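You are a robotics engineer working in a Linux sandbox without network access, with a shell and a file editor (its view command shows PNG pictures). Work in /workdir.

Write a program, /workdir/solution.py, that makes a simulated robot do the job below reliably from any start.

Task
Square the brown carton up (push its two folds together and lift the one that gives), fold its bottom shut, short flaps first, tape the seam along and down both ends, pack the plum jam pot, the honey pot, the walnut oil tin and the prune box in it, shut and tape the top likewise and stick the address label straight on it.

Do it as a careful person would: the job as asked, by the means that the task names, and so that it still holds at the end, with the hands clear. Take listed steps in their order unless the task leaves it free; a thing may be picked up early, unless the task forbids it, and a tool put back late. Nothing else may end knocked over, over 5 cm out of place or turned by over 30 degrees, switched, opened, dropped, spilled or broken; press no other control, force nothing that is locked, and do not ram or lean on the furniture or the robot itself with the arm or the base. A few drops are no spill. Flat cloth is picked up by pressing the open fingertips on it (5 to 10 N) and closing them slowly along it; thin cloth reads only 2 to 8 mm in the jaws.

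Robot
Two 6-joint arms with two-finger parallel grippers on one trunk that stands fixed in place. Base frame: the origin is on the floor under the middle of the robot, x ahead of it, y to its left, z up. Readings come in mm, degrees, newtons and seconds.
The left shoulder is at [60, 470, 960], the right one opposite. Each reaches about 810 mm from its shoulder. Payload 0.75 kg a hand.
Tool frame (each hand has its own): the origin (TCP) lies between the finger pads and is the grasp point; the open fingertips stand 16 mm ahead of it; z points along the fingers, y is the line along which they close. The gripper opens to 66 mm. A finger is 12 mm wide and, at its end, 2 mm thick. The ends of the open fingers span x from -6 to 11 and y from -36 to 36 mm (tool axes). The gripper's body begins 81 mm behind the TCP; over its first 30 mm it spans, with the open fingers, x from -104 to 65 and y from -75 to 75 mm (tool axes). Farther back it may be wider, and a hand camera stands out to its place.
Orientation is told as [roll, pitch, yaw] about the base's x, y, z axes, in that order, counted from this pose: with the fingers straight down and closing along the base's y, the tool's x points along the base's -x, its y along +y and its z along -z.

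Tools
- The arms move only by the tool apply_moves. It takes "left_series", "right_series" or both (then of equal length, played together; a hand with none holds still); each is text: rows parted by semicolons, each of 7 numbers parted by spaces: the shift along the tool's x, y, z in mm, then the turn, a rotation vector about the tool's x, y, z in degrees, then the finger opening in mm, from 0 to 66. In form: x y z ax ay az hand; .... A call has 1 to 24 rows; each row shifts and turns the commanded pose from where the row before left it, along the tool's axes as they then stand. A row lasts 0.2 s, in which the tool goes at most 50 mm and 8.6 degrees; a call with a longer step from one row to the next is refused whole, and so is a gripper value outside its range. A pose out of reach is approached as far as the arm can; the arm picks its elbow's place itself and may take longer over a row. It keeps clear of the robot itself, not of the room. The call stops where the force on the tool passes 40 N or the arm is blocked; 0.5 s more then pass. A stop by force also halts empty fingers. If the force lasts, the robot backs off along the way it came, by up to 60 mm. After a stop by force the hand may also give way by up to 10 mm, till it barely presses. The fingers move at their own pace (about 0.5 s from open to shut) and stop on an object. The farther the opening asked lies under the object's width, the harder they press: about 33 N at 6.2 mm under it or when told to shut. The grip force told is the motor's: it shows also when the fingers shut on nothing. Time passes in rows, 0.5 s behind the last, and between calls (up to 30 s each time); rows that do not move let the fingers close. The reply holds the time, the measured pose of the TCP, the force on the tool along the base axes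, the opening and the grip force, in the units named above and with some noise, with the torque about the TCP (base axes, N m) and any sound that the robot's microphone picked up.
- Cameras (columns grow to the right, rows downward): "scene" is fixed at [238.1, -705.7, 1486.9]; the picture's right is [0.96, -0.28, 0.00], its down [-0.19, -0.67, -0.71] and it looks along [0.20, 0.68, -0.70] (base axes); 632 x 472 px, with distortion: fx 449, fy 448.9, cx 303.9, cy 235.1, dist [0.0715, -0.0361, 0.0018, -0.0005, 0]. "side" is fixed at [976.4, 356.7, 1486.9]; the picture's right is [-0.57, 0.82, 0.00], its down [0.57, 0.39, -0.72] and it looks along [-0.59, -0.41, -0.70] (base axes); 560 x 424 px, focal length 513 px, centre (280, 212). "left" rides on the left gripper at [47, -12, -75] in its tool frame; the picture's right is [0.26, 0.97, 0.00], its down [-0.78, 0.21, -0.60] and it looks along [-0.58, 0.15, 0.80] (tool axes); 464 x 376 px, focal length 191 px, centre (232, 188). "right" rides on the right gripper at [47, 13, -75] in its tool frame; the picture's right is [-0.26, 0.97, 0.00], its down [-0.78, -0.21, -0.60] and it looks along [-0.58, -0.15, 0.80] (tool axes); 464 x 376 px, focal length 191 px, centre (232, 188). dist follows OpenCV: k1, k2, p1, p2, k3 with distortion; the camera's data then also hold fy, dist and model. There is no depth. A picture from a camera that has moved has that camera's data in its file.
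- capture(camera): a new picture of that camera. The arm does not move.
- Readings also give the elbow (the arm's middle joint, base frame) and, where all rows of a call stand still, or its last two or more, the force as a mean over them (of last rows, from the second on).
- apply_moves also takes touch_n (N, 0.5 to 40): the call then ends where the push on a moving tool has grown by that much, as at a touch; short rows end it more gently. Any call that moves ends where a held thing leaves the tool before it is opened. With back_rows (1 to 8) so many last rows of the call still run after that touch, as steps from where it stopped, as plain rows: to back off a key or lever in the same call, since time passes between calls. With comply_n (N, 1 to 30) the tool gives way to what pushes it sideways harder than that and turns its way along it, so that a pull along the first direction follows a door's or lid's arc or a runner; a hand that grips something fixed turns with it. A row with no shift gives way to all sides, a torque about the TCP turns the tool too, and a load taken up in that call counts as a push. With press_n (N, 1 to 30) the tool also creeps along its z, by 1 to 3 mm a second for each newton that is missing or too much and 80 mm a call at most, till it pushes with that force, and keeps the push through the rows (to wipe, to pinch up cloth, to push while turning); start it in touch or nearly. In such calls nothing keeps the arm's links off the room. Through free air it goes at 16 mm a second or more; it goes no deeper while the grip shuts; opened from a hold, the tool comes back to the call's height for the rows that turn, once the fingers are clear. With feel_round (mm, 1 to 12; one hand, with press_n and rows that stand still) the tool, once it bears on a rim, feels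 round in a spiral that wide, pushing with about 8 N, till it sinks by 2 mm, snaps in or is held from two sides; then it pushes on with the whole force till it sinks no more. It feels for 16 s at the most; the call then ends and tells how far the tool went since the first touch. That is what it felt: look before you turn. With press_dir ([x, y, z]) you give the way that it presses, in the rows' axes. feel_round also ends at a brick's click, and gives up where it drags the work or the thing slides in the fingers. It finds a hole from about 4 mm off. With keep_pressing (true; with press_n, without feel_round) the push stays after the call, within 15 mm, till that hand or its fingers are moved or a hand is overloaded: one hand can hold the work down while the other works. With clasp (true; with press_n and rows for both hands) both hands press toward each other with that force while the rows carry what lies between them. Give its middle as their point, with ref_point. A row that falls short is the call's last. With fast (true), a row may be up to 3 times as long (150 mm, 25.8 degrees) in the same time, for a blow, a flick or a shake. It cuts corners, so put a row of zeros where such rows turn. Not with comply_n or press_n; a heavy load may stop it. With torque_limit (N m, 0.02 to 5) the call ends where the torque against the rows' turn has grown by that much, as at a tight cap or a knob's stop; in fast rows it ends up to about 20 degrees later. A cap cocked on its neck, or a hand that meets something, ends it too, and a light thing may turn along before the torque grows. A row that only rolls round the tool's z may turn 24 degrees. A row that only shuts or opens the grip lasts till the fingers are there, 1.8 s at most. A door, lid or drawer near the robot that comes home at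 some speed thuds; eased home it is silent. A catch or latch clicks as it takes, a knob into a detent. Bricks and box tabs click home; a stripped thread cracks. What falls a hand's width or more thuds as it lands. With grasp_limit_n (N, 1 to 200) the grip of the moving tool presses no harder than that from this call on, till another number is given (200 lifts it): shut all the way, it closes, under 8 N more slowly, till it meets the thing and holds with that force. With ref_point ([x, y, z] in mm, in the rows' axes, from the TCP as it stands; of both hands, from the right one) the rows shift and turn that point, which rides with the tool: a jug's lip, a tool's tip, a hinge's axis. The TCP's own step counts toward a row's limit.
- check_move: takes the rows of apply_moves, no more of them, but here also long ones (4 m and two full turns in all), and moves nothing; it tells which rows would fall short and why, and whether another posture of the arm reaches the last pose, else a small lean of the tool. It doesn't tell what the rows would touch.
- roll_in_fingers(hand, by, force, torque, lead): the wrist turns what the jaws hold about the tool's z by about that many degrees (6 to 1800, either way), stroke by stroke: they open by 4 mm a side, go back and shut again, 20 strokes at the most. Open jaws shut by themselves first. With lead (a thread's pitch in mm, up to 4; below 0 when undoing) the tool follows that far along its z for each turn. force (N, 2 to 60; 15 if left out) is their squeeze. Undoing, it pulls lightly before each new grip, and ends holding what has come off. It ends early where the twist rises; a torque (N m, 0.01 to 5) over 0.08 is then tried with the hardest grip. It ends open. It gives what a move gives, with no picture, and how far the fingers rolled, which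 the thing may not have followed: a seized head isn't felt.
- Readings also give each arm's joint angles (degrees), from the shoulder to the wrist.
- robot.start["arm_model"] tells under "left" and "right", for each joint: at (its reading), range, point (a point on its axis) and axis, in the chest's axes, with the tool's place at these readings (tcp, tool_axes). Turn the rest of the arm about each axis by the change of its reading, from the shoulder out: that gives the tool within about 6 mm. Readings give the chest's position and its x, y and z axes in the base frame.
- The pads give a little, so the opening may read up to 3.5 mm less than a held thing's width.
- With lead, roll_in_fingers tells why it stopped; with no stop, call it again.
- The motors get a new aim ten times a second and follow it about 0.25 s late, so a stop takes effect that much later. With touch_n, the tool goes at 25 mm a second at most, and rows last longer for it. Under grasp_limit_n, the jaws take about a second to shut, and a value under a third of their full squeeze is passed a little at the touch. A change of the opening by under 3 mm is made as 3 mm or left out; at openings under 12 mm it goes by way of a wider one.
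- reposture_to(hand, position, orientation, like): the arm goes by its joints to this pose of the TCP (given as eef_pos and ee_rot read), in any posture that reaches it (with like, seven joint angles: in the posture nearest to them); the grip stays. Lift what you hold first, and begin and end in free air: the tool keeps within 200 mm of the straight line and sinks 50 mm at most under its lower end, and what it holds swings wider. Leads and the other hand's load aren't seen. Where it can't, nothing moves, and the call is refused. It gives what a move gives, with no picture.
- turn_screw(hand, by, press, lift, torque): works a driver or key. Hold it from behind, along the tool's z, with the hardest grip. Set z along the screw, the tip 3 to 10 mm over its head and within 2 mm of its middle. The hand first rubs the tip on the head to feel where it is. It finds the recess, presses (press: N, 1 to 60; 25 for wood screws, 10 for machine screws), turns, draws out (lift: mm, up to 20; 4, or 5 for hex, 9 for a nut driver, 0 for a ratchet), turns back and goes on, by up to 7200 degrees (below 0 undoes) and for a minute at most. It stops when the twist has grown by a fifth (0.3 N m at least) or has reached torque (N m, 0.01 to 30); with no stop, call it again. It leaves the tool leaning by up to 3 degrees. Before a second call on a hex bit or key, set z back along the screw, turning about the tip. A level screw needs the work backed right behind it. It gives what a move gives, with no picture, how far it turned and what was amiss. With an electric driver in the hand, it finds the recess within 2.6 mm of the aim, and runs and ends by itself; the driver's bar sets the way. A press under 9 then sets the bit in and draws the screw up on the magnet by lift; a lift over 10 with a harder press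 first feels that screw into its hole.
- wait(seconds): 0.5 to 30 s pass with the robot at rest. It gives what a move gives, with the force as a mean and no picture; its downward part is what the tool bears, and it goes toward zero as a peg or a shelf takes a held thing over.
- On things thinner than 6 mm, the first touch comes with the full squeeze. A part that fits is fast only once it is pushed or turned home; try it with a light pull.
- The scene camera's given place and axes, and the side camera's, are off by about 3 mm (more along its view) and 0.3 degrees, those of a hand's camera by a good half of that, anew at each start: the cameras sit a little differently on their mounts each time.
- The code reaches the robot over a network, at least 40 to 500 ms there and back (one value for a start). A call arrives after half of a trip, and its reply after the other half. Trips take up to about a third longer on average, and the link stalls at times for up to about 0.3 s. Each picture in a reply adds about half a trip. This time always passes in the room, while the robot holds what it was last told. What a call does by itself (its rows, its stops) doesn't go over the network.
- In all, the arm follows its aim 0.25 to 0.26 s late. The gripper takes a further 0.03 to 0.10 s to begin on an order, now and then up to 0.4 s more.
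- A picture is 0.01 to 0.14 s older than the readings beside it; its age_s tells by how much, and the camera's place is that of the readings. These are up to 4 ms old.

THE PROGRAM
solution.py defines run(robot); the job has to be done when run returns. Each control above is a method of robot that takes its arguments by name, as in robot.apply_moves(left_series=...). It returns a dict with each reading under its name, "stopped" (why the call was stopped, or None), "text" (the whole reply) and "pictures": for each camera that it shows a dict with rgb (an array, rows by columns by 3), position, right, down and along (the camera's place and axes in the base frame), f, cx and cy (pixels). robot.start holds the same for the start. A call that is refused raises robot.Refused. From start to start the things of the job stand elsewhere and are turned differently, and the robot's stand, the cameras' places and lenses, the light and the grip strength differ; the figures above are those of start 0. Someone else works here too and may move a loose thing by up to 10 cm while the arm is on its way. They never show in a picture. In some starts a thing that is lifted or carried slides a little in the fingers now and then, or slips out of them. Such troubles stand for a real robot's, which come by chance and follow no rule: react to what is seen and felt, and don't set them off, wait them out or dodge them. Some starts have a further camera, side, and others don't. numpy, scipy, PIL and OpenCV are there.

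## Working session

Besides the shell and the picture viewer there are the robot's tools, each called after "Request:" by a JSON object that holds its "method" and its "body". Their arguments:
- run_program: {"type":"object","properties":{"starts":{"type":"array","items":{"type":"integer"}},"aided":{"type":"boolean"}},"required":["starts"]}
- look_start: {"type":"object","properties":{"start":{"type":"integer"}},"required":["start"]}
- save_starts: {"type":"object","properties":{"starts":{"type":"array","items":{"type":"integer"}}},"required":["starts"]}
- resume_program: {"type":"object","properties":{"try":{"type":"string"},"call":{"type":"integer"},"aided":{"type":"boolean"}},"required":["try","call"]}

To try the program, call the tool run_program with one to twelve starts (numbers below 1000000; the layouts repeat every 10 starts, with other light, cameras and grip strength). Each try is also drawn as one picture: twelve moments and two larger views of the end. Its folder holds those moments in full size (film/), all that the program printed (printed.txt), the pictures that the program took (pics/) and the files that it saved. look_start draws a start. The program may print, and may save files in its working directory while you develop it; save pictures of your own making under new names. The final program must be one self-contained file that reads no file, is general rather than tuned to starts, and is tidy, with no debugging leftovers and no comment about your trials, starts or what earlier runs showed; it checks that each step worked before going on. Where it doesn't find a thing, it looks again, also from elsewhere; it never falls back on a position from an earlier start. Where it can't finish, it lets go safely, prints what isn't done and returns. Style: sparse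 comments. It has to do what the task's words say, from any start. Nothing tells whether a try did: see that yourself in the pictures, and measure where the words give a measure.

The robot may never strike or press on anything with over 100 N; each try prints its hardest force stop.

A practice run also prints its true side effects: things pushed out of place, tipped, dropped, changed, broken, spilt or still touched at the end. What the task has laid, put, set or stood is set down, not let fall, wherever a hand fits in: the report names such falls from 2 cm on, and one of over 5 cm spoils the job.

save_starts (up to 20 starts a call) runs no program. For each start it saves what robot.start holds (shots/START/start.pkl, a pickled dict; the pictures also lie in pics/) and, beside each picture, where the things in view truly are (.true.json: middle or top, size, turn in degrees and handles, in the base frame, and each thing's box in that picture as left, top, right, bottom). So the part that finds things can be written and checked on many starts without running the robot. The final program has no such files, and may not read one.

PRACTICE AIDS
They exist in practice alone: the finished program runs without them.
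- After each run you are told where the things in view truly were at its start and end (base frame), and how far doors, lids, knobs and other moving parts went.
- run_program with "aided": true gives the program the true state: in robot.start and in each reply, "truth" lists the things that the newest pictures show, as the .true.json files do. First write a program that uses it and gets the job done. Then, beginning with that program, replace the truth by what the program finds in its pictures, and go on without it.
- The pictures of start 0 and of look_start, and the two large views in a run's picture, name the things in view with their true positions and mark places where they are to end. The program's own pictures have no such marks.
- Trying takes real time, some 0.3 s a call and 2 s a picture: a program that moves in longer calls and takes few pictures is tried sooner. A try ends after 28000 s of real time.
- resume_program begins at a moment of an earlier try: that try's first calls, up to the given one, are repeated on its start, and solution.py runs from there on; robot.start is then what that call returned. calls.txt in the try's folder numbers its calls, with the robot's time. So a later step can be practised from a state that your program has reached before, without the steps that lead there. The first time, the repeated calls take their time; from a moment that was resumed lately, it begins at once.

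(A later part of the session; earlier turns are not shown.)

```bash
cd /workdir; cat src/g_square.py src/h_shut.py
```

```text
BACK, FRONT = ('back', BOTTOM), ('front', BOTTOM)
CREASE = Pose(-HEIGHT / 2 * Z, axes(Y, x=Z))
OPENING_PLACE = Pose((420, 25, TABLE + 2))
SQUEEZING_PLACE = Pose((420, -30, TABLE), rot_z(43))
STATIONS = {BOTTOM: Pose((378, 40, TABLE), rot_z(45)), TOP: Pose((397, 28, TABLE), rot_z(52))}


def at_tip(point, R):
    return Pose.placing(TIP, point, R)


def slanted(azimuth, elevation):
    return axes(heading(azimuth, elevation), x=-Z)


class Squaring:
    """Opens the flat carton and leaves it square at the station, bottom up."""

    @property
    def crease(self):
        """Frame of the lying carton's lowest bottom crease: x toward its top, y toward its left fold."""
        return self.carton.wall('front') @ CREASE

    def lying(self, crease, shear, fold):
        carton = self.carton.but(shear=shear, folds={BACK: fold})
        return carton.but(crease @ (carton.wall('front') @ CREASE).inv @ carton.pose)

    def standing(self, place, shear, back, front=0.0, gap=0.0):
        return Carton(place @ Pose(R=rot_x(180)), shear, {BACK: back, FRONT: front}).resting(gap)

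    def holds_card(self, arm):
        return 1.2 < arm.width < 5.5

    def take_flap(self, arm, grasp, grip=36):
        """Grips the flap that `grasp` tells for a carton."""
        for _ in range(3):
            self.come_to(lambda: {arm: (grip, [grasp(self.carton).ahead(-60), grasp(self.carton)])})
            self.lead({arm: [grasp(self.carton).ahead(-back) for back in (52, 40, 18)]}, speed=12)
            self.settle({arm: grasp(self.carton)}, tolerance=3, tries=2)
            self.set_grip(arm, 0)
            if self.holds_card(arm):
                return
            self.let_go(arm)
        raise Failure(f'the {arm.name} hand cannot grip the flap')

    def let_go(self, *arms):
        self.follow({arm: (arm.aim, 40, 0 * Z) for arm in arms}, rest=2)
        self.follow({arm: arm.aim.ahead(-60) for arm in arms}, speed=12)

    def hold_flat(self):
        """Presses a left fingertip on the carton, after sliding it to where there is room to open it."""
        left = self.left
        spot = lambda crease, up: at_tip(crease @ vec(62, -88, 9 + up), axes(heading(-60, -48), x=heading(210)))
        self.come_to(lambda: {left: (0, [spot(self.crease, 70), spot(self.crease, 0), spot(OPENING_PLACE, 0)])})
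        start = self.crease
        self.lead({left: [spot(start, 40), spot(start, 12), (spot(start, 2), 0, -3 * Z), (spot(start, 0), 0, -6 * Z)]})
        goal = Pose(OPENING_PLACE.p, start.R)
        if start.gap(goal)[0] > 15:
            self.lead({left: [spot(each, 0) for each in dense([start, goal], 15)[1:]]}, free=Z, limit=25)
            self.carton = self.lying(goal, self.carton.shear, 0)
        self.press({left: -10 * Z}, rest=1)
        self.look()

    def catch_flap(self, height):
        """Slides the right hand's lower finger under the upper bottom flap, lifts it and grips it."""
        left, right = self.left, self.right
        finger = lambda out, up: self.crease @ Pose.placing(TIP + 34 * Y, vec(-out, -127, up), rot_y(38) @ axes(X, x=-Y))
        under = lambda angle, radius: finger(radius * cosd(angle), 6 + radius * sind(angle))
        self.approach(right, OPEN, [finger(95, 70), finger(88, height), under(36, 42)])
        self.lead({right: [finger(92, 25), finger(90, 10)]}, speed=15)
        self.settle({right: finger(87, height)})
        self.move(right, right.aim + 20 * self.crease.R[:, 0], speed=4, rest=2)
        anchor = Pose((*left.pose.p[:2], left.aim.p[2]), left.aim.R), 0, self.crease.R @ vec(-2.5, 0, -10)
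        arc = [under(*each) for each in ((4, 68), (10, 64), (20, 61), (30, 58), (38, 55), (40, 48), (40, 44))]
        self.lead({left: [anchor] * len(arc), right: arc}, free=Z)
        self.move(right, [(right.aim @ Pose((0, 31 * k, 0)), OPEN * (1 - k)) for k in (0.25, 0.5, 0.75, 1)], speed=4, rest=3)
        return self.holds_card(right)

    def raise_flap(self):
        """Leaves the upper bottom flap standing up, as a handle."""
        left, right = self.left, self.right
        self.hold_flat()
        for height in (2, 0.5, 3.5, 2):
            if self.catch_flap(height):
                break
            self.let_go(right)
            self.look()
        else:
            raise Failure('no finger gets under the flap')
        self.move(left, [(left.aim + 25 * Z, 0, 0 * Z), left.aim + vec(-20, 120, 120)], speed=15)
        self.look(self.carton.but(folds={BACK: -38}))
        along, _, radius = self.carton.flap(*BACK).inv @ (right.pose @ TIP)
        bent = lambda fold, push: (self.lying(OPENING_PLACE, 2, fold).grasp(*BACK, along, radius, -1), 0, -push * Z)
        self.lead({right: [bent(*each) for each in ((-45, 0), (-60, 2), (-75, 4), (-90, 5), (-98, 5), (-75, 2), (-55, 0), (-48, 0))]})
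        self.let_go(right)
        self.look(self.lying(OPENING_PLACE, 2, -46))
        self.review(BACK)
        return self.carton.folds[BACK] < -25

    def by_back_flap(self, carton):
        return carton.grasp(*BACK, -62, 44, -1, -16)

    def by_front_flap(self, carton):
        return carton.grasp(*FRONT, -75, 44, 1, -18)

    def onto_front_flap(self, carton):
        return self.by_front_flap(carton.but(folds={FRONT: min(carton.folds[FRONT], -12)}))

    def open_sleeve(self):
        """The left hand pins the side on the table; the right lifts the free fold and pushes it toward the other."""
        left, right = self.left, self.right
        self.take_flap(right, self.by_back_flap)
        self.lead({right: [self.by_back_flap(self.lying(OPENING_PLACE, 2, -50))] * 2})
        self.look(self.lying(OPENING_PLACE, 2, -50))
        crease = self.crease
        pin = lambda out, left_by, up, slope: crease @ at_tip(vec(-out, left_by - 68, up), axes(heading(-8, -slope), x=-Y))
        self.approach(left, 0, [pin(100, 60, 110, 52), pin(85, 10, 45, 55), pin(50, 0, 2, 45)])
        self.lead({left: [pin(85, 10, 45, 55), pin(62, 0, 20, 47), pin(50, 0, 8, 45), pin(50, 0, 8, 45)]}, speed=12)
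        self.move(left, (left.aim - 6 * Z, 0, -7 * Z), rest=1)  # a flatter or harder fingertip digs into the card
        opened = lambda shear: self.by_back_flap(self.lying(crease, shear, -50))
        self.lead({right: [opened(shear) for shear in (6, 12, 20, 30, 40, 50, 62, 75, 88, 100, 112, 120, 120)]}, limit=25)
        self.move(right, [opened(shear) for shear in (105, 90, 78, 68)], speed=10, rest=1)
        self.move(left, [(pin(50, 0, 10, 45), 0, 0 * Z), pin(50, 0, 22, 45)], rest=1)
        self.lead({left: [pin(62, 0, 33, 47), pin(82, 0, 44, 55), pin(100, 5, 56, 60), pin(102, 80, 66, 60)]}, speed=12)
        self.look(self.lying(crease, 66, -50))
        self.travel(left, at_tip(vec(340, 260, 1020), slanted(-50, -60)))
        if not (self.holds_card(right) and self.look() and self.carton.shear > 45):
            self.let_go(right)
            self.look_again(*[self.lying(crease, shear, -46) for shear in (2, 20, 40, 66)])
            if self.carton.shear <= 45:
                return False
            self.take_flap(right, self.by_back_flap)
        return True

    def stand_up(self):
        """Lifts the sleeve by its flap and stands it on its top flaps."""
        right, place = self.right, SQUEEZING_PLACE
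        start, way = self.carton, []
        for share in np.linspace(0, 1, 13):
            tip, turn = 74 * share, (place.yaw - start.pose.yaw) * np.clip((share - 0.2) / 0.7, 0, 1)
            pose = Pose(start.pose.p + share * (place.p - start.pose.p), rot_z(turn) @ rot_y(tip) @ start.pose.R)
            way.append(start.but(pose, folds={BACK: -50 + 9 * (cosd(tip) - 1.4 * sind(tip))}).resting(18))
        self.move(right, [self.by_back_flap(carton) for carton in way], speed=15, rest=1)
        for fold in (-42, -32):
            self.settle({right: self.by_back_flap(self.standing(place, start.shear, fold))}, tolerance=3, tries=2)
        stood = self.standing(place, start.shear + 4, -32)
        if not self.look(stood):
            self.look_again(stood)

    def carry(self, cartons, push=0.0, **options):
        """Moves both hands, on the long bottom flaps, through these states of the carton."""
        effort = lambda carton: push * max(0, carton.shear - 70) / 70 * carton.pose.R @ heading(90 - carton.shear)
        self.lead({self.left: [(self.by_front_flap(carton), 0, -effort(carton)) for carton in cartons],
                   self.right: [(self.by_back_flap(carton), 0, effort(carton)) for carton in cartons]}, speed=10, **options)

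    def squeeze(self, peak):
        """Pushes the folds on past square, so that the creases spring back to it."""
        sheared = lambda shear: self.standing(SQUEEZING_PLACE, shear, -30, -22, 3)
        self.carry([sheared(shear) for shear in np.arange(peak, self.carton.shear, -10)[::-1]] + [sheared(peak)], 6)
        self.look(sheared(peak))
        self.carry([sheared(shear) for shear in (125, 110, 98, 90, 90)])

    def make_square(self, peak):
        for arm, grasp, grip in ((self.right, self.by_back_flap, 36), (self.left, self.onto_front_flap, 50)):
            if not self.holds_card(arm):
                self.take_flap(arm, grasp, grip)
        self.squeeze(peak)
        self.carry([self.standing(SQUEEZING_PLACE, 90, fold, fold, 1) for fold in (-45, -60, -75, -75, -55, -40)])
        self.carry([self.standing(place, 90, -38, -38, 4) for place in dense([SQUEEZING_PLACE, STATIONS[BOTTOM]], 30)[1:]]
                   + [self.standing(STATIONS[BOTTOM], 90, -38, -38)] * 2)
        self.let_go(*self.arms)
        square = self.standing(STATIONS[BOTTOM], 88, -38, -38)
        if not self.look(square):
            self.look_again(square, square.but(shear=70))
        return self.carton.shear > 83

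    def square_up(self):
        persist(self.raise_flap, 'the flap does not stay up', 2)
        persist(self.open_sleeve, 'the carton does not open')
        self.stand_up()
        require(any(self.make_square(peak) for peak in (142, 150)), 'the carton does not stay square')
class Shutting:
    """Folding the flaps of the carton's upper end. Places are given along the seam, toward the left arm, and up."""

    @property
    def top(self):
        return Pose(self.carton.pose.p + HEIGHT / 2 * Z, rot_z(self.carton.pose.yaw))

    @property
    def end(self):
        return TOP if self.carton.pose.R[2, 2] > 0 else BOTTOM

    @property
    def short_flaps(self):
        return {self.left: 'left', self.right: 'right'}

    @property
    def long_flaps(self):
        return dict(zip(self.arms, LONG[::-self.end]))

    def fold_of(self, side):
        return self.carton.folds[side, self.end]

    def expect(self, fold, *sides, **others):
        """Looks whether these flaps have come to about this angle. Other flaps are taken to be at the angles given."""
        self.look(self.carton.but(folds={(side, self.end): angle for side, angle in (dict.fromkeys(sides, fold) | others).items()}))
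        self.review(*[(side, self.end) for side in sides])
        return all(abs(self.fold_of(side) - fold) < 22 for side in sides)

    def beside(self, side, R, inward, up, along=0.0, finger=0.0):
        """Tool pose with the inner fingertip at this place from the middle of a crease."""
        hinge = self.carton.hinge(side, self.end)
        point = TIP + Y * np.sign(hinge.R[:, 1] @ R[:, 1]) * finger
        return Pose.placing(point, hinge @ vec(along, inward, up), R)

    def folding(self, side, R, angle, radius, along=0.0, grip=OPEN, sense=1, share=1.0):
        """Waypoint at which a fingertip holds a flap at this angle, from outside (sense 1) or from inside."""
        normal = sense * vec(0, cosd(angle), -sind(angle))
        _, inward, up = radius * vec(0, sind(angle), cosd(angle)) - (4 if grip else 7) * normal
        torque = (5.8 if side in SHORT else 9.0) * (12 + 0.33 * abs(angle))
        push = self.carton.hinge(side, self.end).R @ normal * share * torque / radius
        return self.beside(side, R, inward, up, along, grip / 2), grip, push

    def over_flap(self, side, tilt, lean=0.0, roll=1):
        return self.carton.hinge(side, self.end).R @ rot_y(lean) @ rot_x(tilt) @ axes(-Z, x=roll * X)

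    def over_short_flap(self, arm):
        return self.over_flap('left', 13, 16) if arm is self.left else self.over_flap('right', 14)

    def over_long_flap(self, arm):
        return self.over_flap(self.long_flaps[arm], *((18, 0) if arm is self.left else (8, -28)), roll=-1)

    def spread(self, sides, turn, angle=-75):
        """Bends two opposite flaps outward, both at once so that the carton stays where it is."""
        near = lambda arm, inward, up: self.beside(sides[arm], turn(arm), inward, up, finger=OPEN / 2)
        bent = lambda arm, k, share=1.0: self.folding(sides[arm], turn(arm), k, 55, sense=-1, share=share)
        self.come_to(lambda: {arm: (OPEN, [near(arm, 33, 110), near(arm, 30, 55), bent(arm, angle)[0]]) for arm in self.arms})
        self.follow({arm: [near(arm, 33, 105), near(arm, 30, 62)] for arm in self.arms}, speed=15)
        self.lead({arm: [near(arm, 25, 55), near(arm, 12, 55)] for arm in self.arms})
        self.lead({arm: [bent(arm, k) for k in np.linspace(0, angle, 7)] for arm in self.arms}, limit=25)
        self.follow({arm: [bent(arm, angle + 25, 0), near(arm, -15, 110)] for arm in self.arms}, speed=12)
        return self.expect(angle / 2, *sides.values())

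    def spread_flaps(self):
        """Makes room for the hand that packs."""
        self.centre()
        persist(lambda: self.spread(self.short_flaps, self.over_short_flap), 'the short flaps do not stay open')
        persist(lambda: self.spread(self.long_flaps, self.over_long_flap), 'the long flaps do not stay open')

    def fold_short_flaps(self, angle=113):
        sides, turn = self.short_flaps, self.over_short_flap
        near = lambda arm, inward, up: self.beside(sides[arm], turn(arm), inward, up, finger=OPEN / 2)
        bent = lambda arm, k, share=1.0: self.folding(sides[arm], turn(arm), k, 52, share=share)
        out = FLAP * sind(min(0, *map(self.fold_of, SHORT))) - 26
        self.come_to(lambda: {arm: (OPEN, [near(arm, out, 95), near(arm, out, 50), bent(arm, angle)[0]]) for arm in self.arms})
        self.lead({arm: [near(arm, out, 85), near(arm, out, 58)] + [near(arm, k, 51) for k in np.arange(out + 8, -15, 19)]
                   for arm in self.arms})
        self.lead({arm: [bent(arm, k) for k in (-3, 15, 35, 60, 85, 100, angle)] for arm in self.arms}, limit=20)
        self.follow({arm: [bent(arm, 90, 0.3), bent(arm, 60, 0), near(arm, 35, 100)] for arm in self.arms}, speed=10)
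        return self.expect(61, *SHORT)

    def closing(self, arm, angle, share=1.0):
        """Waypoint of a shut hand that folds its long flap."""
        turn, along = (slanted(-70, -32), 40) if arm is self.left else (slanted(55, -30), -20)
        radius = np.interp(angle, (-30, 20, 48, 88), (54, 60, 60, 50))
        return self.folding(self.long_flaps[arm], self.top.R @ turn, angle, radius, along, 0, share=share)

    def come_behind(self, arm, *onward):
        """Brings a shut hand to the outside of its long flap, in a posture that suits the poses ahead."""
        side, touch = self.long_flaps[arm], self.closing(arm, 0)[0]
        near = lambda out, up: touch + self.carton.hinge(side, self.end).R @ vec(0, FLAP * sind(min(0, self.fold_of(side))) - out, up)
        self.approach(arm, 0, [near(31, 4), near(7, -9), touch, self.closing(arm, 88)[0], *onward])
        self.lead({arm: near(19, -6)})
        self.settle({arm: near(7, -9)}, tolerance=3, tries=3)

    def arc(self, arm, angles):
        return [self.closing(arm, angle) for angle in angles if angle > min(-1, self.fold_of(self.long_flaps[arm]))]

    def anchoring(self, along, up):
        """Pose in which the right hand's pads, which alone grip card, bear on its half of the top."""
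        return self.top @ at_tip(vec(along, -30, up), axes(heading(55, -45), x=heading(145)))

    def holding(self, across, up, grip, push):
        """Waypoint of the right hand over the far end of the seam."""
        return self.top @ at_tip(vec(66, across, up), slanted(40, -36)), grip, -push * Z

    def fold_first_flap(self):
        """The left hand lies across both short flaps till the right hand's long flap covers them."""
        left, right, side = self.left, self.right, self.long_flaps[self.right]
        bar = lambda up, push, along=-58: (self.top @ at_tip(vec(along, 48, up), axes(heading(180, -38), x=-Y)), 0, -push * Z)
        self.come_behind(right, self.anchoring(-20, 4), self.holding(0, 7, OPEN, 0)[0])
        self.approach(left, 0, [bar(95, 0)[0], bar(-9, 0)[0]])
        self.look()
        self.lead({left: [bar(66, 0), bar(46, 0), bar(26, 2), bar(8, 4), bar(-5, 7), bar(-9, 9)]})
        self.lead({right: self.arc(right, (-30, -15, 0))}, limit=25, free=Z)
        self.lead({right: self.arc(right, (12, 24, 36, 48))}, limit=25)
        caught = self.expect(48, side, left=90, right=90)
        self.move(left, [bar(22, 0), bar(95, 0, -40)], speed=12)
        if not caught:
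            return False
        self.lead({right: self.arc(right, (60, 75, 88)) + [self.closing(right, 90, 1.5)]}, limit=25)
        return self.expect(90, side)

    def fold_second_flap(self):
        left, right = self.left, self.right
        anchor = self.anchoring(-20, 4)
        self.move(right, (anchor, 0, -9 * Z))
        self.come_behind(left)
        arc = self.arc(left, (-30, -15, 0, 12, 24, 36, 48, 60, 75, 88)) + [self.closing(left, 90, 1.5)]
        self.lead({right: [(anchor, 0, -9 * Z - push * (1, 1, 0)) for _, _, push in arc], left: arc}, limit=25, free=Z)
        if self.expect(90, self.long_flaps[left]):
            return True
        self.back_off(left)
        return False

    def hold_seam(self):
        """The right hand takes both long flaps over."""
        left, right = self.left, self.right
        self.move(right, self.closing(right, 88, 0.6))
        self.lead({right: [self.holding(-28, 13, 0, 3), self.holding(-26, 14, OPEN, 3), self.holding(-10, 14, OPEN, 3),
                           self.holding(0, 13, OPEN, 3), self.holding(0, 7, OPEN, 12)]})
        self.press({right: -20 * Z}, rest=1)
        self.move(left, [(left.aim + 30 * Z, 0, 0 * Z), left.aim.ahead(-60) + 50 * Z], speed=15)
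        return self.expect(90, *LONG)

    def fold_long_flaps(self):
        if self.fold_first_flap() and (self.fold_second_flap() or self.fold_second_flap()) and self.hold_seam():
            return True
        for arm in self.arms:
            self.back_off(arm)
        sprung = {(side, self.end): min(self.fold_of(side), 60 if side in SHORT else 48) for side in LONG + SHORT}
        self.look_again(self.carton.but(folds=sprung))
        self.review(*sprung)
        self.centre()
        return False

    def shut(self):
        self.centre()
        persist(self.fold_short_flaps, 'the short flaps do not fold')
        persist(self.fold_long_flaps, 'the long flaps do not fold')
```

```bash
cd /workdir; cat src/i_tape.py src/j_turn.py src/k_pack.py
```

```text
GUN_WEIGHT = 4.5
HANDLE_WIDTH = 21.8
USUAL_HOLD = Pose((183, 33.5, 2), rot_y(-41) @ rot_z(180))


def tape_shown(views, face):
    """By how much the middle of a face is more orange than its sides, in each picture that shows it."""
    patches = face @ (block((-8, 8), (-12, 12), (0, 0), step=3) + np.outer((0, 45, -45), Y)[:, None])
    for view in views:
        seen = view.sample(view.image, patches)
        chroma, free = sum(tones(seen)[1:]), seen[..., 3] > 250
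        if unit(view.pose.p - face.p) @ face.R[:, 2] > 0.2 and free[0].mean() > 0.3 and free[1:].mean() > 0.15:
            yield np.median(chroma[0][free[0]]) - np.median(chroma[1:][free[1:]])


class Taping:
    gun_home = None

    def gun_routes(self, gun):
        grasps = [gun @ Pose((182, 33.5, -1), rot_x(-lean) @ rot_y(-slant) @ rot_z(180))
                  for slant in (36, 29, 22) for lean in (18, 15, 21, 12, 24, 9)]
        grasp = self.roomy(self.left, grasps, 22)[0]
        return [[grasp.ahead(-60) + 20 * Z, grasp]]

    def holds_gun(self):
        return 15 < self.left.width < 28

    def pried(self):
        """By how many degrees a push on the roller has levered the handle askew between the pads."""
        return 3.8 * max(0, self.left.width - HANDLE_WIDTH)

    def check_hold(self):
        """Sees how the gun lies in the fingers."""
        left, last = self.left, self.hold
        require(self.holds_gun(), 'the tape gun has slipped out of the hand')
        hold = lambda values: Pose(vec(last.p[0], *USUAL_HOLD.p[1:]) + values[3:],
                                   rot_z(values[1]) @ rot_x(values[2]) @ rot_y(values[0]) @ last.R)
        shape = lambda values: THINGS['tape gun'].at(left.pose @ hold(values).inv)
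        starts = itertools.product((0, 12, -12), {self.pried(), -self.pried()})
        match = Match([self.view('left', whole=True)], shape, (8, 2, 2, 4, 1, 2), slack=0.3).fit(starts)
        if match.quality > 0.55:
            self.hold = Pose(hold(match.values).p, rot_y(match.values[0]) @ last.R)
        left.load, left.push_at = self.hold.inv @ GUN, self.hold.inv.p

    def drop_grip(self):
        left = self.left
        self.move(left, (left.aim + left.lag, 45, 0 * Z), rest=3)
        left.unload()
        self.move(left, [left.aim.ahead(-30), left.aim.ahead(-60) + 30 * Z], speed=12)

    def take_gun(self):
        left = self.left
        left.grip = 44
        self.find('tape gun')
        grasp = self.close_in(left, 'tape gun', self.gun_routes, wrist=1)[1]
        self.gun_home = self.gun_home or self.places['tape gun']
        self.move(left, [grasp.ahead(-45), grasp.ahead(-15)], speed=12)
        self.settle({left: grasp}, tolerance=2)
        self.set_grip(left, 0)
        self.hold = USUAL_HOLD
        if self.holds_gun():
            left.load = self.hold.inv @ GUN
            inward = (left.shoulder - grasp.p) * vec(1, 1, 0)
            drawn = lambda reach, up: grasp + unit(inward) * max(0, norm(inward) - reach) + up * Z
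            # The shoulder cannot lift the gun at full stretch.
            self.move(left, [(drawn(615, 8), 0, Z), (drawn(604, 35), 0, GUN_WEIGHT * Z), drawn(598, 80), drawn(560, 200)], speed=10)
        if not self.holds_gun():
            self.drop_grip()
        return self.holds_gun()

    def rolling(self, along, up, slope, forward=0.0, upward=0.0):
        """Waypoint with the roller's axle at this place by the seam and the gun's handle rising at this slope."""
        gun = self.top @ Pose((along, 0, up + 2), rot_x(90) @ rot_z(slope))
        return gun @ self.hold, 0, self.top.R @ vec(forward, 0, GUN_WEIGHT + upward)

    def roll(self, *stations, give=None):
        """Along the direction `give` the aim stays with the roller, so that it bears with the station's push alone."""
        left, roller = self.left, self.hold.inv.p
        for pose, grip, push in (self.rolling(*station) for station in stations):
            if give is not None:
                levered = sind(self.pried()) * norm(np.cross(left.pose.R @ roller, give)) * np.sign(push @ give)
                pose += give * np.clip((left.pose @ roller - pose @ roller) @ give - levered, -16, 16)
                left.lag -= give * (left.lag @ give)
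            self.lead({left: (pose, grip, push)}, free=give)

    def tape_near_end(self):
        left, right, seam = self.left, self.right, self.top.R[:, 0]
        self.travel(left, [self.rolling(*station)[0] for station in
                           ((-150, -42, 95), (-124, 0, 90), (-110, 22, 85), (0, 12, 80), (110, 12, 60), (124, -40, 25))], wrist=1)
        self.check_hold()
        self.settle({left: self.rolling(-140, -47, 95)[0]}, tolerance=2.5)
        self.roll((-127, -47, 95), (-123, -47, 95, 3))
        self.roll((-124, -47, 95, 6), *[(-124, up, 95, 6.5, 2) for up in (-45, -33, -20, -8)], (-124, 1, 95, 5, 2), give=seam)
        self.roll((-122, 8, 94, 1, 2))
        self.check_hold()
        self.roll((-118, 17, 92, 1, 2), (-108, 20, 90, 1, 1), (-98, 14, 88, 1, -3))
        self.roll((-94, 12, 88, 2, -7), (-80, 12, 88, 2, -7), give=Z)
        self.check_hold()
        self.move(right, [(right.aim + 25 * Z, OPEN, 0 * Z), right.aim.ahead(-50) + vec(50, -60, 20)], speed=15)

    def tape_far_end(self):
        left, right, seam = self.left, self.right, self.top.R[:, 0]
        self.approach(right, 0, [self.anchoring(-50, 50), self.anchoring(-50, 0)])
        self.look()
        self.check_hold()
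        self.lead({right: [self.anchoring(-50, 22), (self.anchoring(-50, 6), 0, -4 * Z)]})
        self.press({right: -11 * Z})
        self.roll((98, 12, 60, 2, -6), (108, 12, 54, 2, -6), give=Z)
        self.roll((120, 13, 44, 2, -2), (134, 6, 35, 1, -1), (134, -9, 31, 0, -1), (126, -11, 30, -1, -1))
        self.roll((124, -10, 30, -4), *[(124, up, 30, -7, -1) for up in (-8, -19, -31, -42)], give=seam)
        self.check_hold()
        self.move(left, [self.rolling(*station) for station in ((150, -42, 35), (185, -25, 42), (180, 55, 42))], speed=10)
        self.back_off(right)

    def run_tape(self):
        self.tape_near_end()
        self.roll(*[(along, 12, slope, 2, -7) for along, slope in ((-55, 85), (-28, 85), (0, 85), (30, 80), (60, 72), (85, 66))], give=Z)
        self.tape_far_end()

    def return_gun(self):
        left = self.left
        self.check_hold()
        places = [self.gun_home @ Pose(-shift * Y, rot_z(-turn)) @ Pose(self.hold.p, rot_x(-lean) @ self.hold.R)
                  for lean in range(6, 28, 3) for turn in (0, 3, 6) for shift in (0, 8, 16)]
        place = self.roomy(left, places, 16)[0]
        self.travel(left, [place + 120 * Z, place], wrist=1)
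        self.lead({left: [place + up * Z for up in (60, 30, 14, 6)]})
        self.move(left, (place + left.lag, 0, 0 * Z), rest=1)
        self.drop_grip()
        self.spot('tape gun', [self.view('left')]) or self.find('tape gun')

    def is_taped(self):
        """Looks at both ends and at the seam."""
        self.assume(self.carton.but(taped=(self.end,)))
        self.come_to_ends()
        faces = [Pose((along, 0, 2)) for along in (-80, 0, 80)] + [Pose((113.5 * sign, 0, -18), rot_y(90 * sign)) for sign in (1, -1)]
        shown = lambda: [max(tape_shown(self.pictures, self.top @ face), default=0) > 0.2 for face in faces]
        if not all(shown()[:3]):
            self.pictures.append(self.peer(self.left, self.top.p, 230))
        return all(shown())

    def press_seam(self):
        """Holds the carton for another strip of tape."""
        self.centre()
        if self.expect(90, *LONG):
            self.approach(self.right, OPEN, [self.holding(0, up, OPEN, 0)[0] for up in (60, 5)])
            self.lead({self.right: [self.holding(0, 25, OPEN, 0), self.holding(0, 7, OPEN, 6)]})
            self.press({self.right: -20 * Z}, rest=1)
        else:
            persist(self.fold_long_flaps, 'the long flaps do not fold')

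    def tape(self):
        for attempt in range(3):
            if attempt:
                self.press_seam()
            persist(self.take_gun, 'the tape gun does not stay in the hand')
            try:
                self.run_tape()
            except Failure:
                self.move(self.left, (self.left.aim.ahead(-30) + 50 * Z, 0, GUN_WEIGHT * Z), speed=10)
                self.back_off(self.right)
            self.return_gun()
            if self.is_taped():
                return
        raise Failure('the tape does not show along the seam and down both ends')
TURNING_PLACE = Pose((415, -25, TABLE), rot_z(66))
ROLLING_AXIS = Pose((420, -25, 925), rot_z(85))
CLASP_HEIGHT = 20.0
CLASP_TILT = 36.0  # steep enough for the hands to clear the goods and the robot's platform


class Turning:
    """Moving the carton between both hands' fingertips. Tilted fingers may slip, so in the air they are level."""

    @property
    def footing(self):
        return Pose((*self.carton.pose.p[:2], TABLE), self.top.R)

    def clasping(self, place, roll, tilt, out=0.0, force=12.0):
        """Waypoints of both hands on the end walls of the carton, rolled by this much from bottom up."""
        frame = place @ Pose(R=rot_x(180 - roll))
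        height = CLASP_HEIGHT - 10 * np.sign(tilt) * (1 - cosd(tilt))  # the hand pivots on the finger that touches
        waypoints = {}
        for arm, sign in zip(self.arms, (1, -1)):
            tip = frame @ vec(sign * (113.5 + 10 * sind(abs(tilt)) + out), 0, height)
            pose = at_tip(tip, frame.R @ axes(vec(-sign * cosd(tilt), 0, sind(tilt)), y=-Z))
            waypoints[arm] = arm.within_reach(pose, 572, Z, tip), 16, -sign * force * frame.R[:, 0]
        return waypoints

    def upright(self, end, place, up, tilt, *rest):
        """Such waypoints for the carton on, or this far over, a place on the table."""
        middle = place + (HEIGHT / 2 + (2 if end == TOP else FLAP) + up) * Z
        return self.clasping(middle, 90 + 90 * end, -end * tilt, *rest)

    def together(self, steps):
        return {arm: [step[arm] for step in steps] for arm in self.arms}

    def bear(self, steps, speed=14.0, **options):
        """Moves the clasping hands in one go, aimed ahead by their present lag."""
        lags = {arm: arm.lag for arm in self.arms}
        self.follow({arm: [(pose + lags[arm], *rest) for pose, *rest in route] for arm, route in self.together(steps).items()},
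                    speed=speed, **options)
        for arm in self.arms:
            arm.lag = lags[arm]
        return norm(self.left.pose @ TIP - self.right.pose @ TIP) > 210

    def turning(self):
        """Waypoints that drag the carton to where there is room, that roll it over, and that lower it."""
        return ([self.upright(BOTTOM, TURNING_PLACE, 1, tilt) for tilt in (CLASP_TILT, 10)],
                [self.clasping(ROLLING_AXIS - ROLLING_AXIS.R @ rot_x(180 - roll) @ (CLASP_HEIGHT * Z), roll, 0) for roll in range(0, 181, 15)],
                [self.upright(TOP, TURNING_PLACE, *each) for each in ((60, 6), (25, 13), (8, 14))])

    def come_to_ends(self):
        """Brings the hands to both ends of the carton, in postures that suit the way ahead."""
        way = sum(self.turning(), []) if self.end == BOTTOM else [self.upright(TOP, STATIONS[TOP], 0, CLASP_TILT)]
        first = lambda: self.upright(self.end, self.footing, 38, CLASP_TILT, 40)
        self.come_to(lambda: {arm: (16, [step[arm][0] for step in (first(), *way)]) for arm in (self.right, self.left)})

    def clasp(self):
        self.come_to_ends()
        here = lambda up, *rest: self.upright(self.end, self.footing, up, CLASP_TILT, *rest)
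        self.lead(self.together([here(10, 16, 0)]), speed=15)
        self.settle({arm: pose for arm, (pose, *_) in here(0, 8).items()}, tolerance=2.5)
        self.lead(self.together([here(0, 0, 2), here(0)]))
        return here(-3 * self.end)

    def unclasp(self, place, tilt):
        self.bear([self.upright(self.end, place, -3, tilt, 0, 0), self.upright(self.end, place, 0, tilt, 18, 0)], speed=6)
        self.bear([self.upright(self.end, place, 55, max(tilt, 30), 55, 0)])

    def moved_to(self, place):
        return self.carton.but(place @ self.footing.inv @ self.carton.pose)

    def is_at(self, place, distance, angle):
        return (np.array(place.gap(self.footing)) < (distance, angle)).all()

    def centre(self):
        """Slides the carton back to its station if it has strayed."""
        station = STATIONS[self.end]
        for _ in range(2):
            if not self.is_at(station, 16, 7):
                self.bear([self.clasp(), self.upright(self.end, station, -3 * self.end, CLASP_TILT)])
                self.unclasp(station, CLASP_TILT)
                if not self.look(self.moved_to(station)):
                    self.look_again(self.carton)

    def roll_over(self):
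        """One go at turning the carton from bottom up to top up. Returns whether the hands have kept it."""
        place, (drag, rolling, lowering) = TURNING_PLACE, self.turning()
        turned = self.carton.but(place @ Pose((HEIGHT / 2 + 2) * Z), folds={(side, TOP): 0.0 for side in LONG + SHORT})
        held = self.bear([self.clasp(), *drag])
        self.look(self.moved_to(place))
        if not (held and self.is_at(place, 15, 8)):
            self.unclasp(place, 10)
            self.look_again(self.carton)
            return False
        if not (self.bear(rolling[:1]) and self.bear(rolling[1:]) and self.bear(lowering)):
            for arm in self.arms:
                self.back_off(arm)
            self.look_again(self.carton, turned)
            return False
        self.bear([self.upright(TOP, place, -3, 14)], speed=6, rest=1)
        self.assume(turned)
        self.bear([self.upright(TOP, each, -3, CLASP_TILT) for each in (place, STATIONS[TOP])])
        self.unclasp(STATIONS[TOP], CLASP_TILT)
        if not self.look(self.moved_to(STATIONS[TOP])):
            self.look_again(self.carton)
        return True

    def turn_over(self):
        persist(lambda: self.roll_over() or self.end == TOP, 'the carton slips out of the hands')
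# Where each thing goes, along and across the seam, and the turns and leans with which the hand fits in there.
SLOTS = {'plum jam pot': (5, -44, [(85, 18)]), 'honey pot': (5, 44, [(90, -13)]),
         'walnut oil tin': (70, 0, [(180, 14), (0, -13)]), 'prune box': (-62, 0, [(0, 14), (180, -11)])}


class Packing:
    def over_slot(self, name, hold, up):
        pose = self.footing @ Pose((*SLOTS[name][:2], 7)) @ hold + up * Z
        return self.left.within_reach(pose, 565 if up > 80 else 575, unit(np.cross(Z, self.left.shoulder - pose.p)), pose.p)

    def picks(self, name, thing):
        """Poses that take the thing with room for the hand and the least tilt, each with its pose in the slot."""
        holds, tilts = {}, {}
        for tilt, (turn, lean) in itertools.product((0, 8, -8, 15, -15), SLOTS[name][2]):
            hold = Pose((GOODS[name][2] - 6) * Z, axes(vec(-sind(lean), 0, -cosd(lean)), x=X))
            for angle in self.footing.yaw + turn + np.arange(-120, 121, 20) if 'pot' in name else (thing.yaw, thing.yaw + 180):
                pick, placed_hold = Pose(thing.p, rot_z(angle)) @ hold.turned(tilt * X, hold.p), Pose(R=rot_z(turn)) @ hold
                if self.left.can_follow(self.packing_route(name, pick, placed_hold)):
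                    holds[pick], tilts[pick] = placed_hold, abs(tilt)
        picks = self.roomy(self.left, holds, 16, 120)
        return {pick: holds[pick] for pick in picks if tilts[pick] == tilts[picks[0]]}

    def packing_route(self, name, pick, hold):
        return [pick + 70 * Z, pick, pick + 190 * Z] + [self.over_slot(name, hold, up) for up in (175, 120, 0)]

    def holds_good(self, name):
        return abs(self.left.width - GOODS[name][1]) < 7

    def lower_in(self, name, hold):
        """Returns whether the thing has come down on the carton's floor."""
        left, over = self.left, lambda up: self.over_slot(name, hold, up)
        self.look()
        self.move(left, over(120), speed=25)
        self.lead({left: [over(up) for up in (90, 76, 74)]}, speed=15)
        self.lead({left: [over(up) for up in (45, 20)]}, speed=10)
        if left.pose.p[2] < over(38).p[2]:
            self.settle({left: over(1)}, tolerance=3)
        if left.pose.p[2] < over(14).p[2]:
            return True
        self.move(left, [left.aim + 40 * Z, over(120), over(175)], speed=15)
        return False

    def pack(self, name):
        left, width, holds = self.left, GOODS[name][1], {}

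        def routes(thing):
            holds.clear()
            holds.update(self.picks(name, thing))
            return [self.packing_route(name, *each) for each in holds.items()]

        left.grip = min(OPEN, width + 22)
        pick = self.close_in(left, name, routes)[1]
        hold = holds[min(holds, key=lambda each: each.gap(pick)[1])]
        self.lead({left: [pick + up * Z for up in (65, 45, 30, 12, 0)]})
        self.set_grip(left, 0)
        for waypoint in (pick + 25 * Z, [pick + 190 * Z, self.over_slot(name, hold, 175)]):
            if self.holds_good(name):
                self.move(left, waypoint, speed=25)
        if not self.holds_good(name):
            self.set_grip(left, OPEN)
            self.back_off(left)
            return False
        if not (self.lower_in(name, hold) or self.lower_in(name, hold)):
            self.move(left, [pick + 190 * Z, pick + 20 * Z])
            self.settle({left: pick})
            self.set_grip(left, OPEN)
            raise Failure(f'the {name} does not go down into the carton')
        self.set_grip(left, width + 9)
        self.move(left, [left.aim + 30 * Z] + [self.over_slot(name, hold, up) for up in (100, 150)], speed=15, rest=1)
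        self.look()
        return True

    def pack_all(self):
        self.spread_flaps()
        for name in GOODS:
            self.centre()
            self.travel(self.right, at_tip(vec(440, -190, 1010), slanted(100, -45)))
            persist(lambda: self.pack(name), f'the {name} does not stay in the hand')
```

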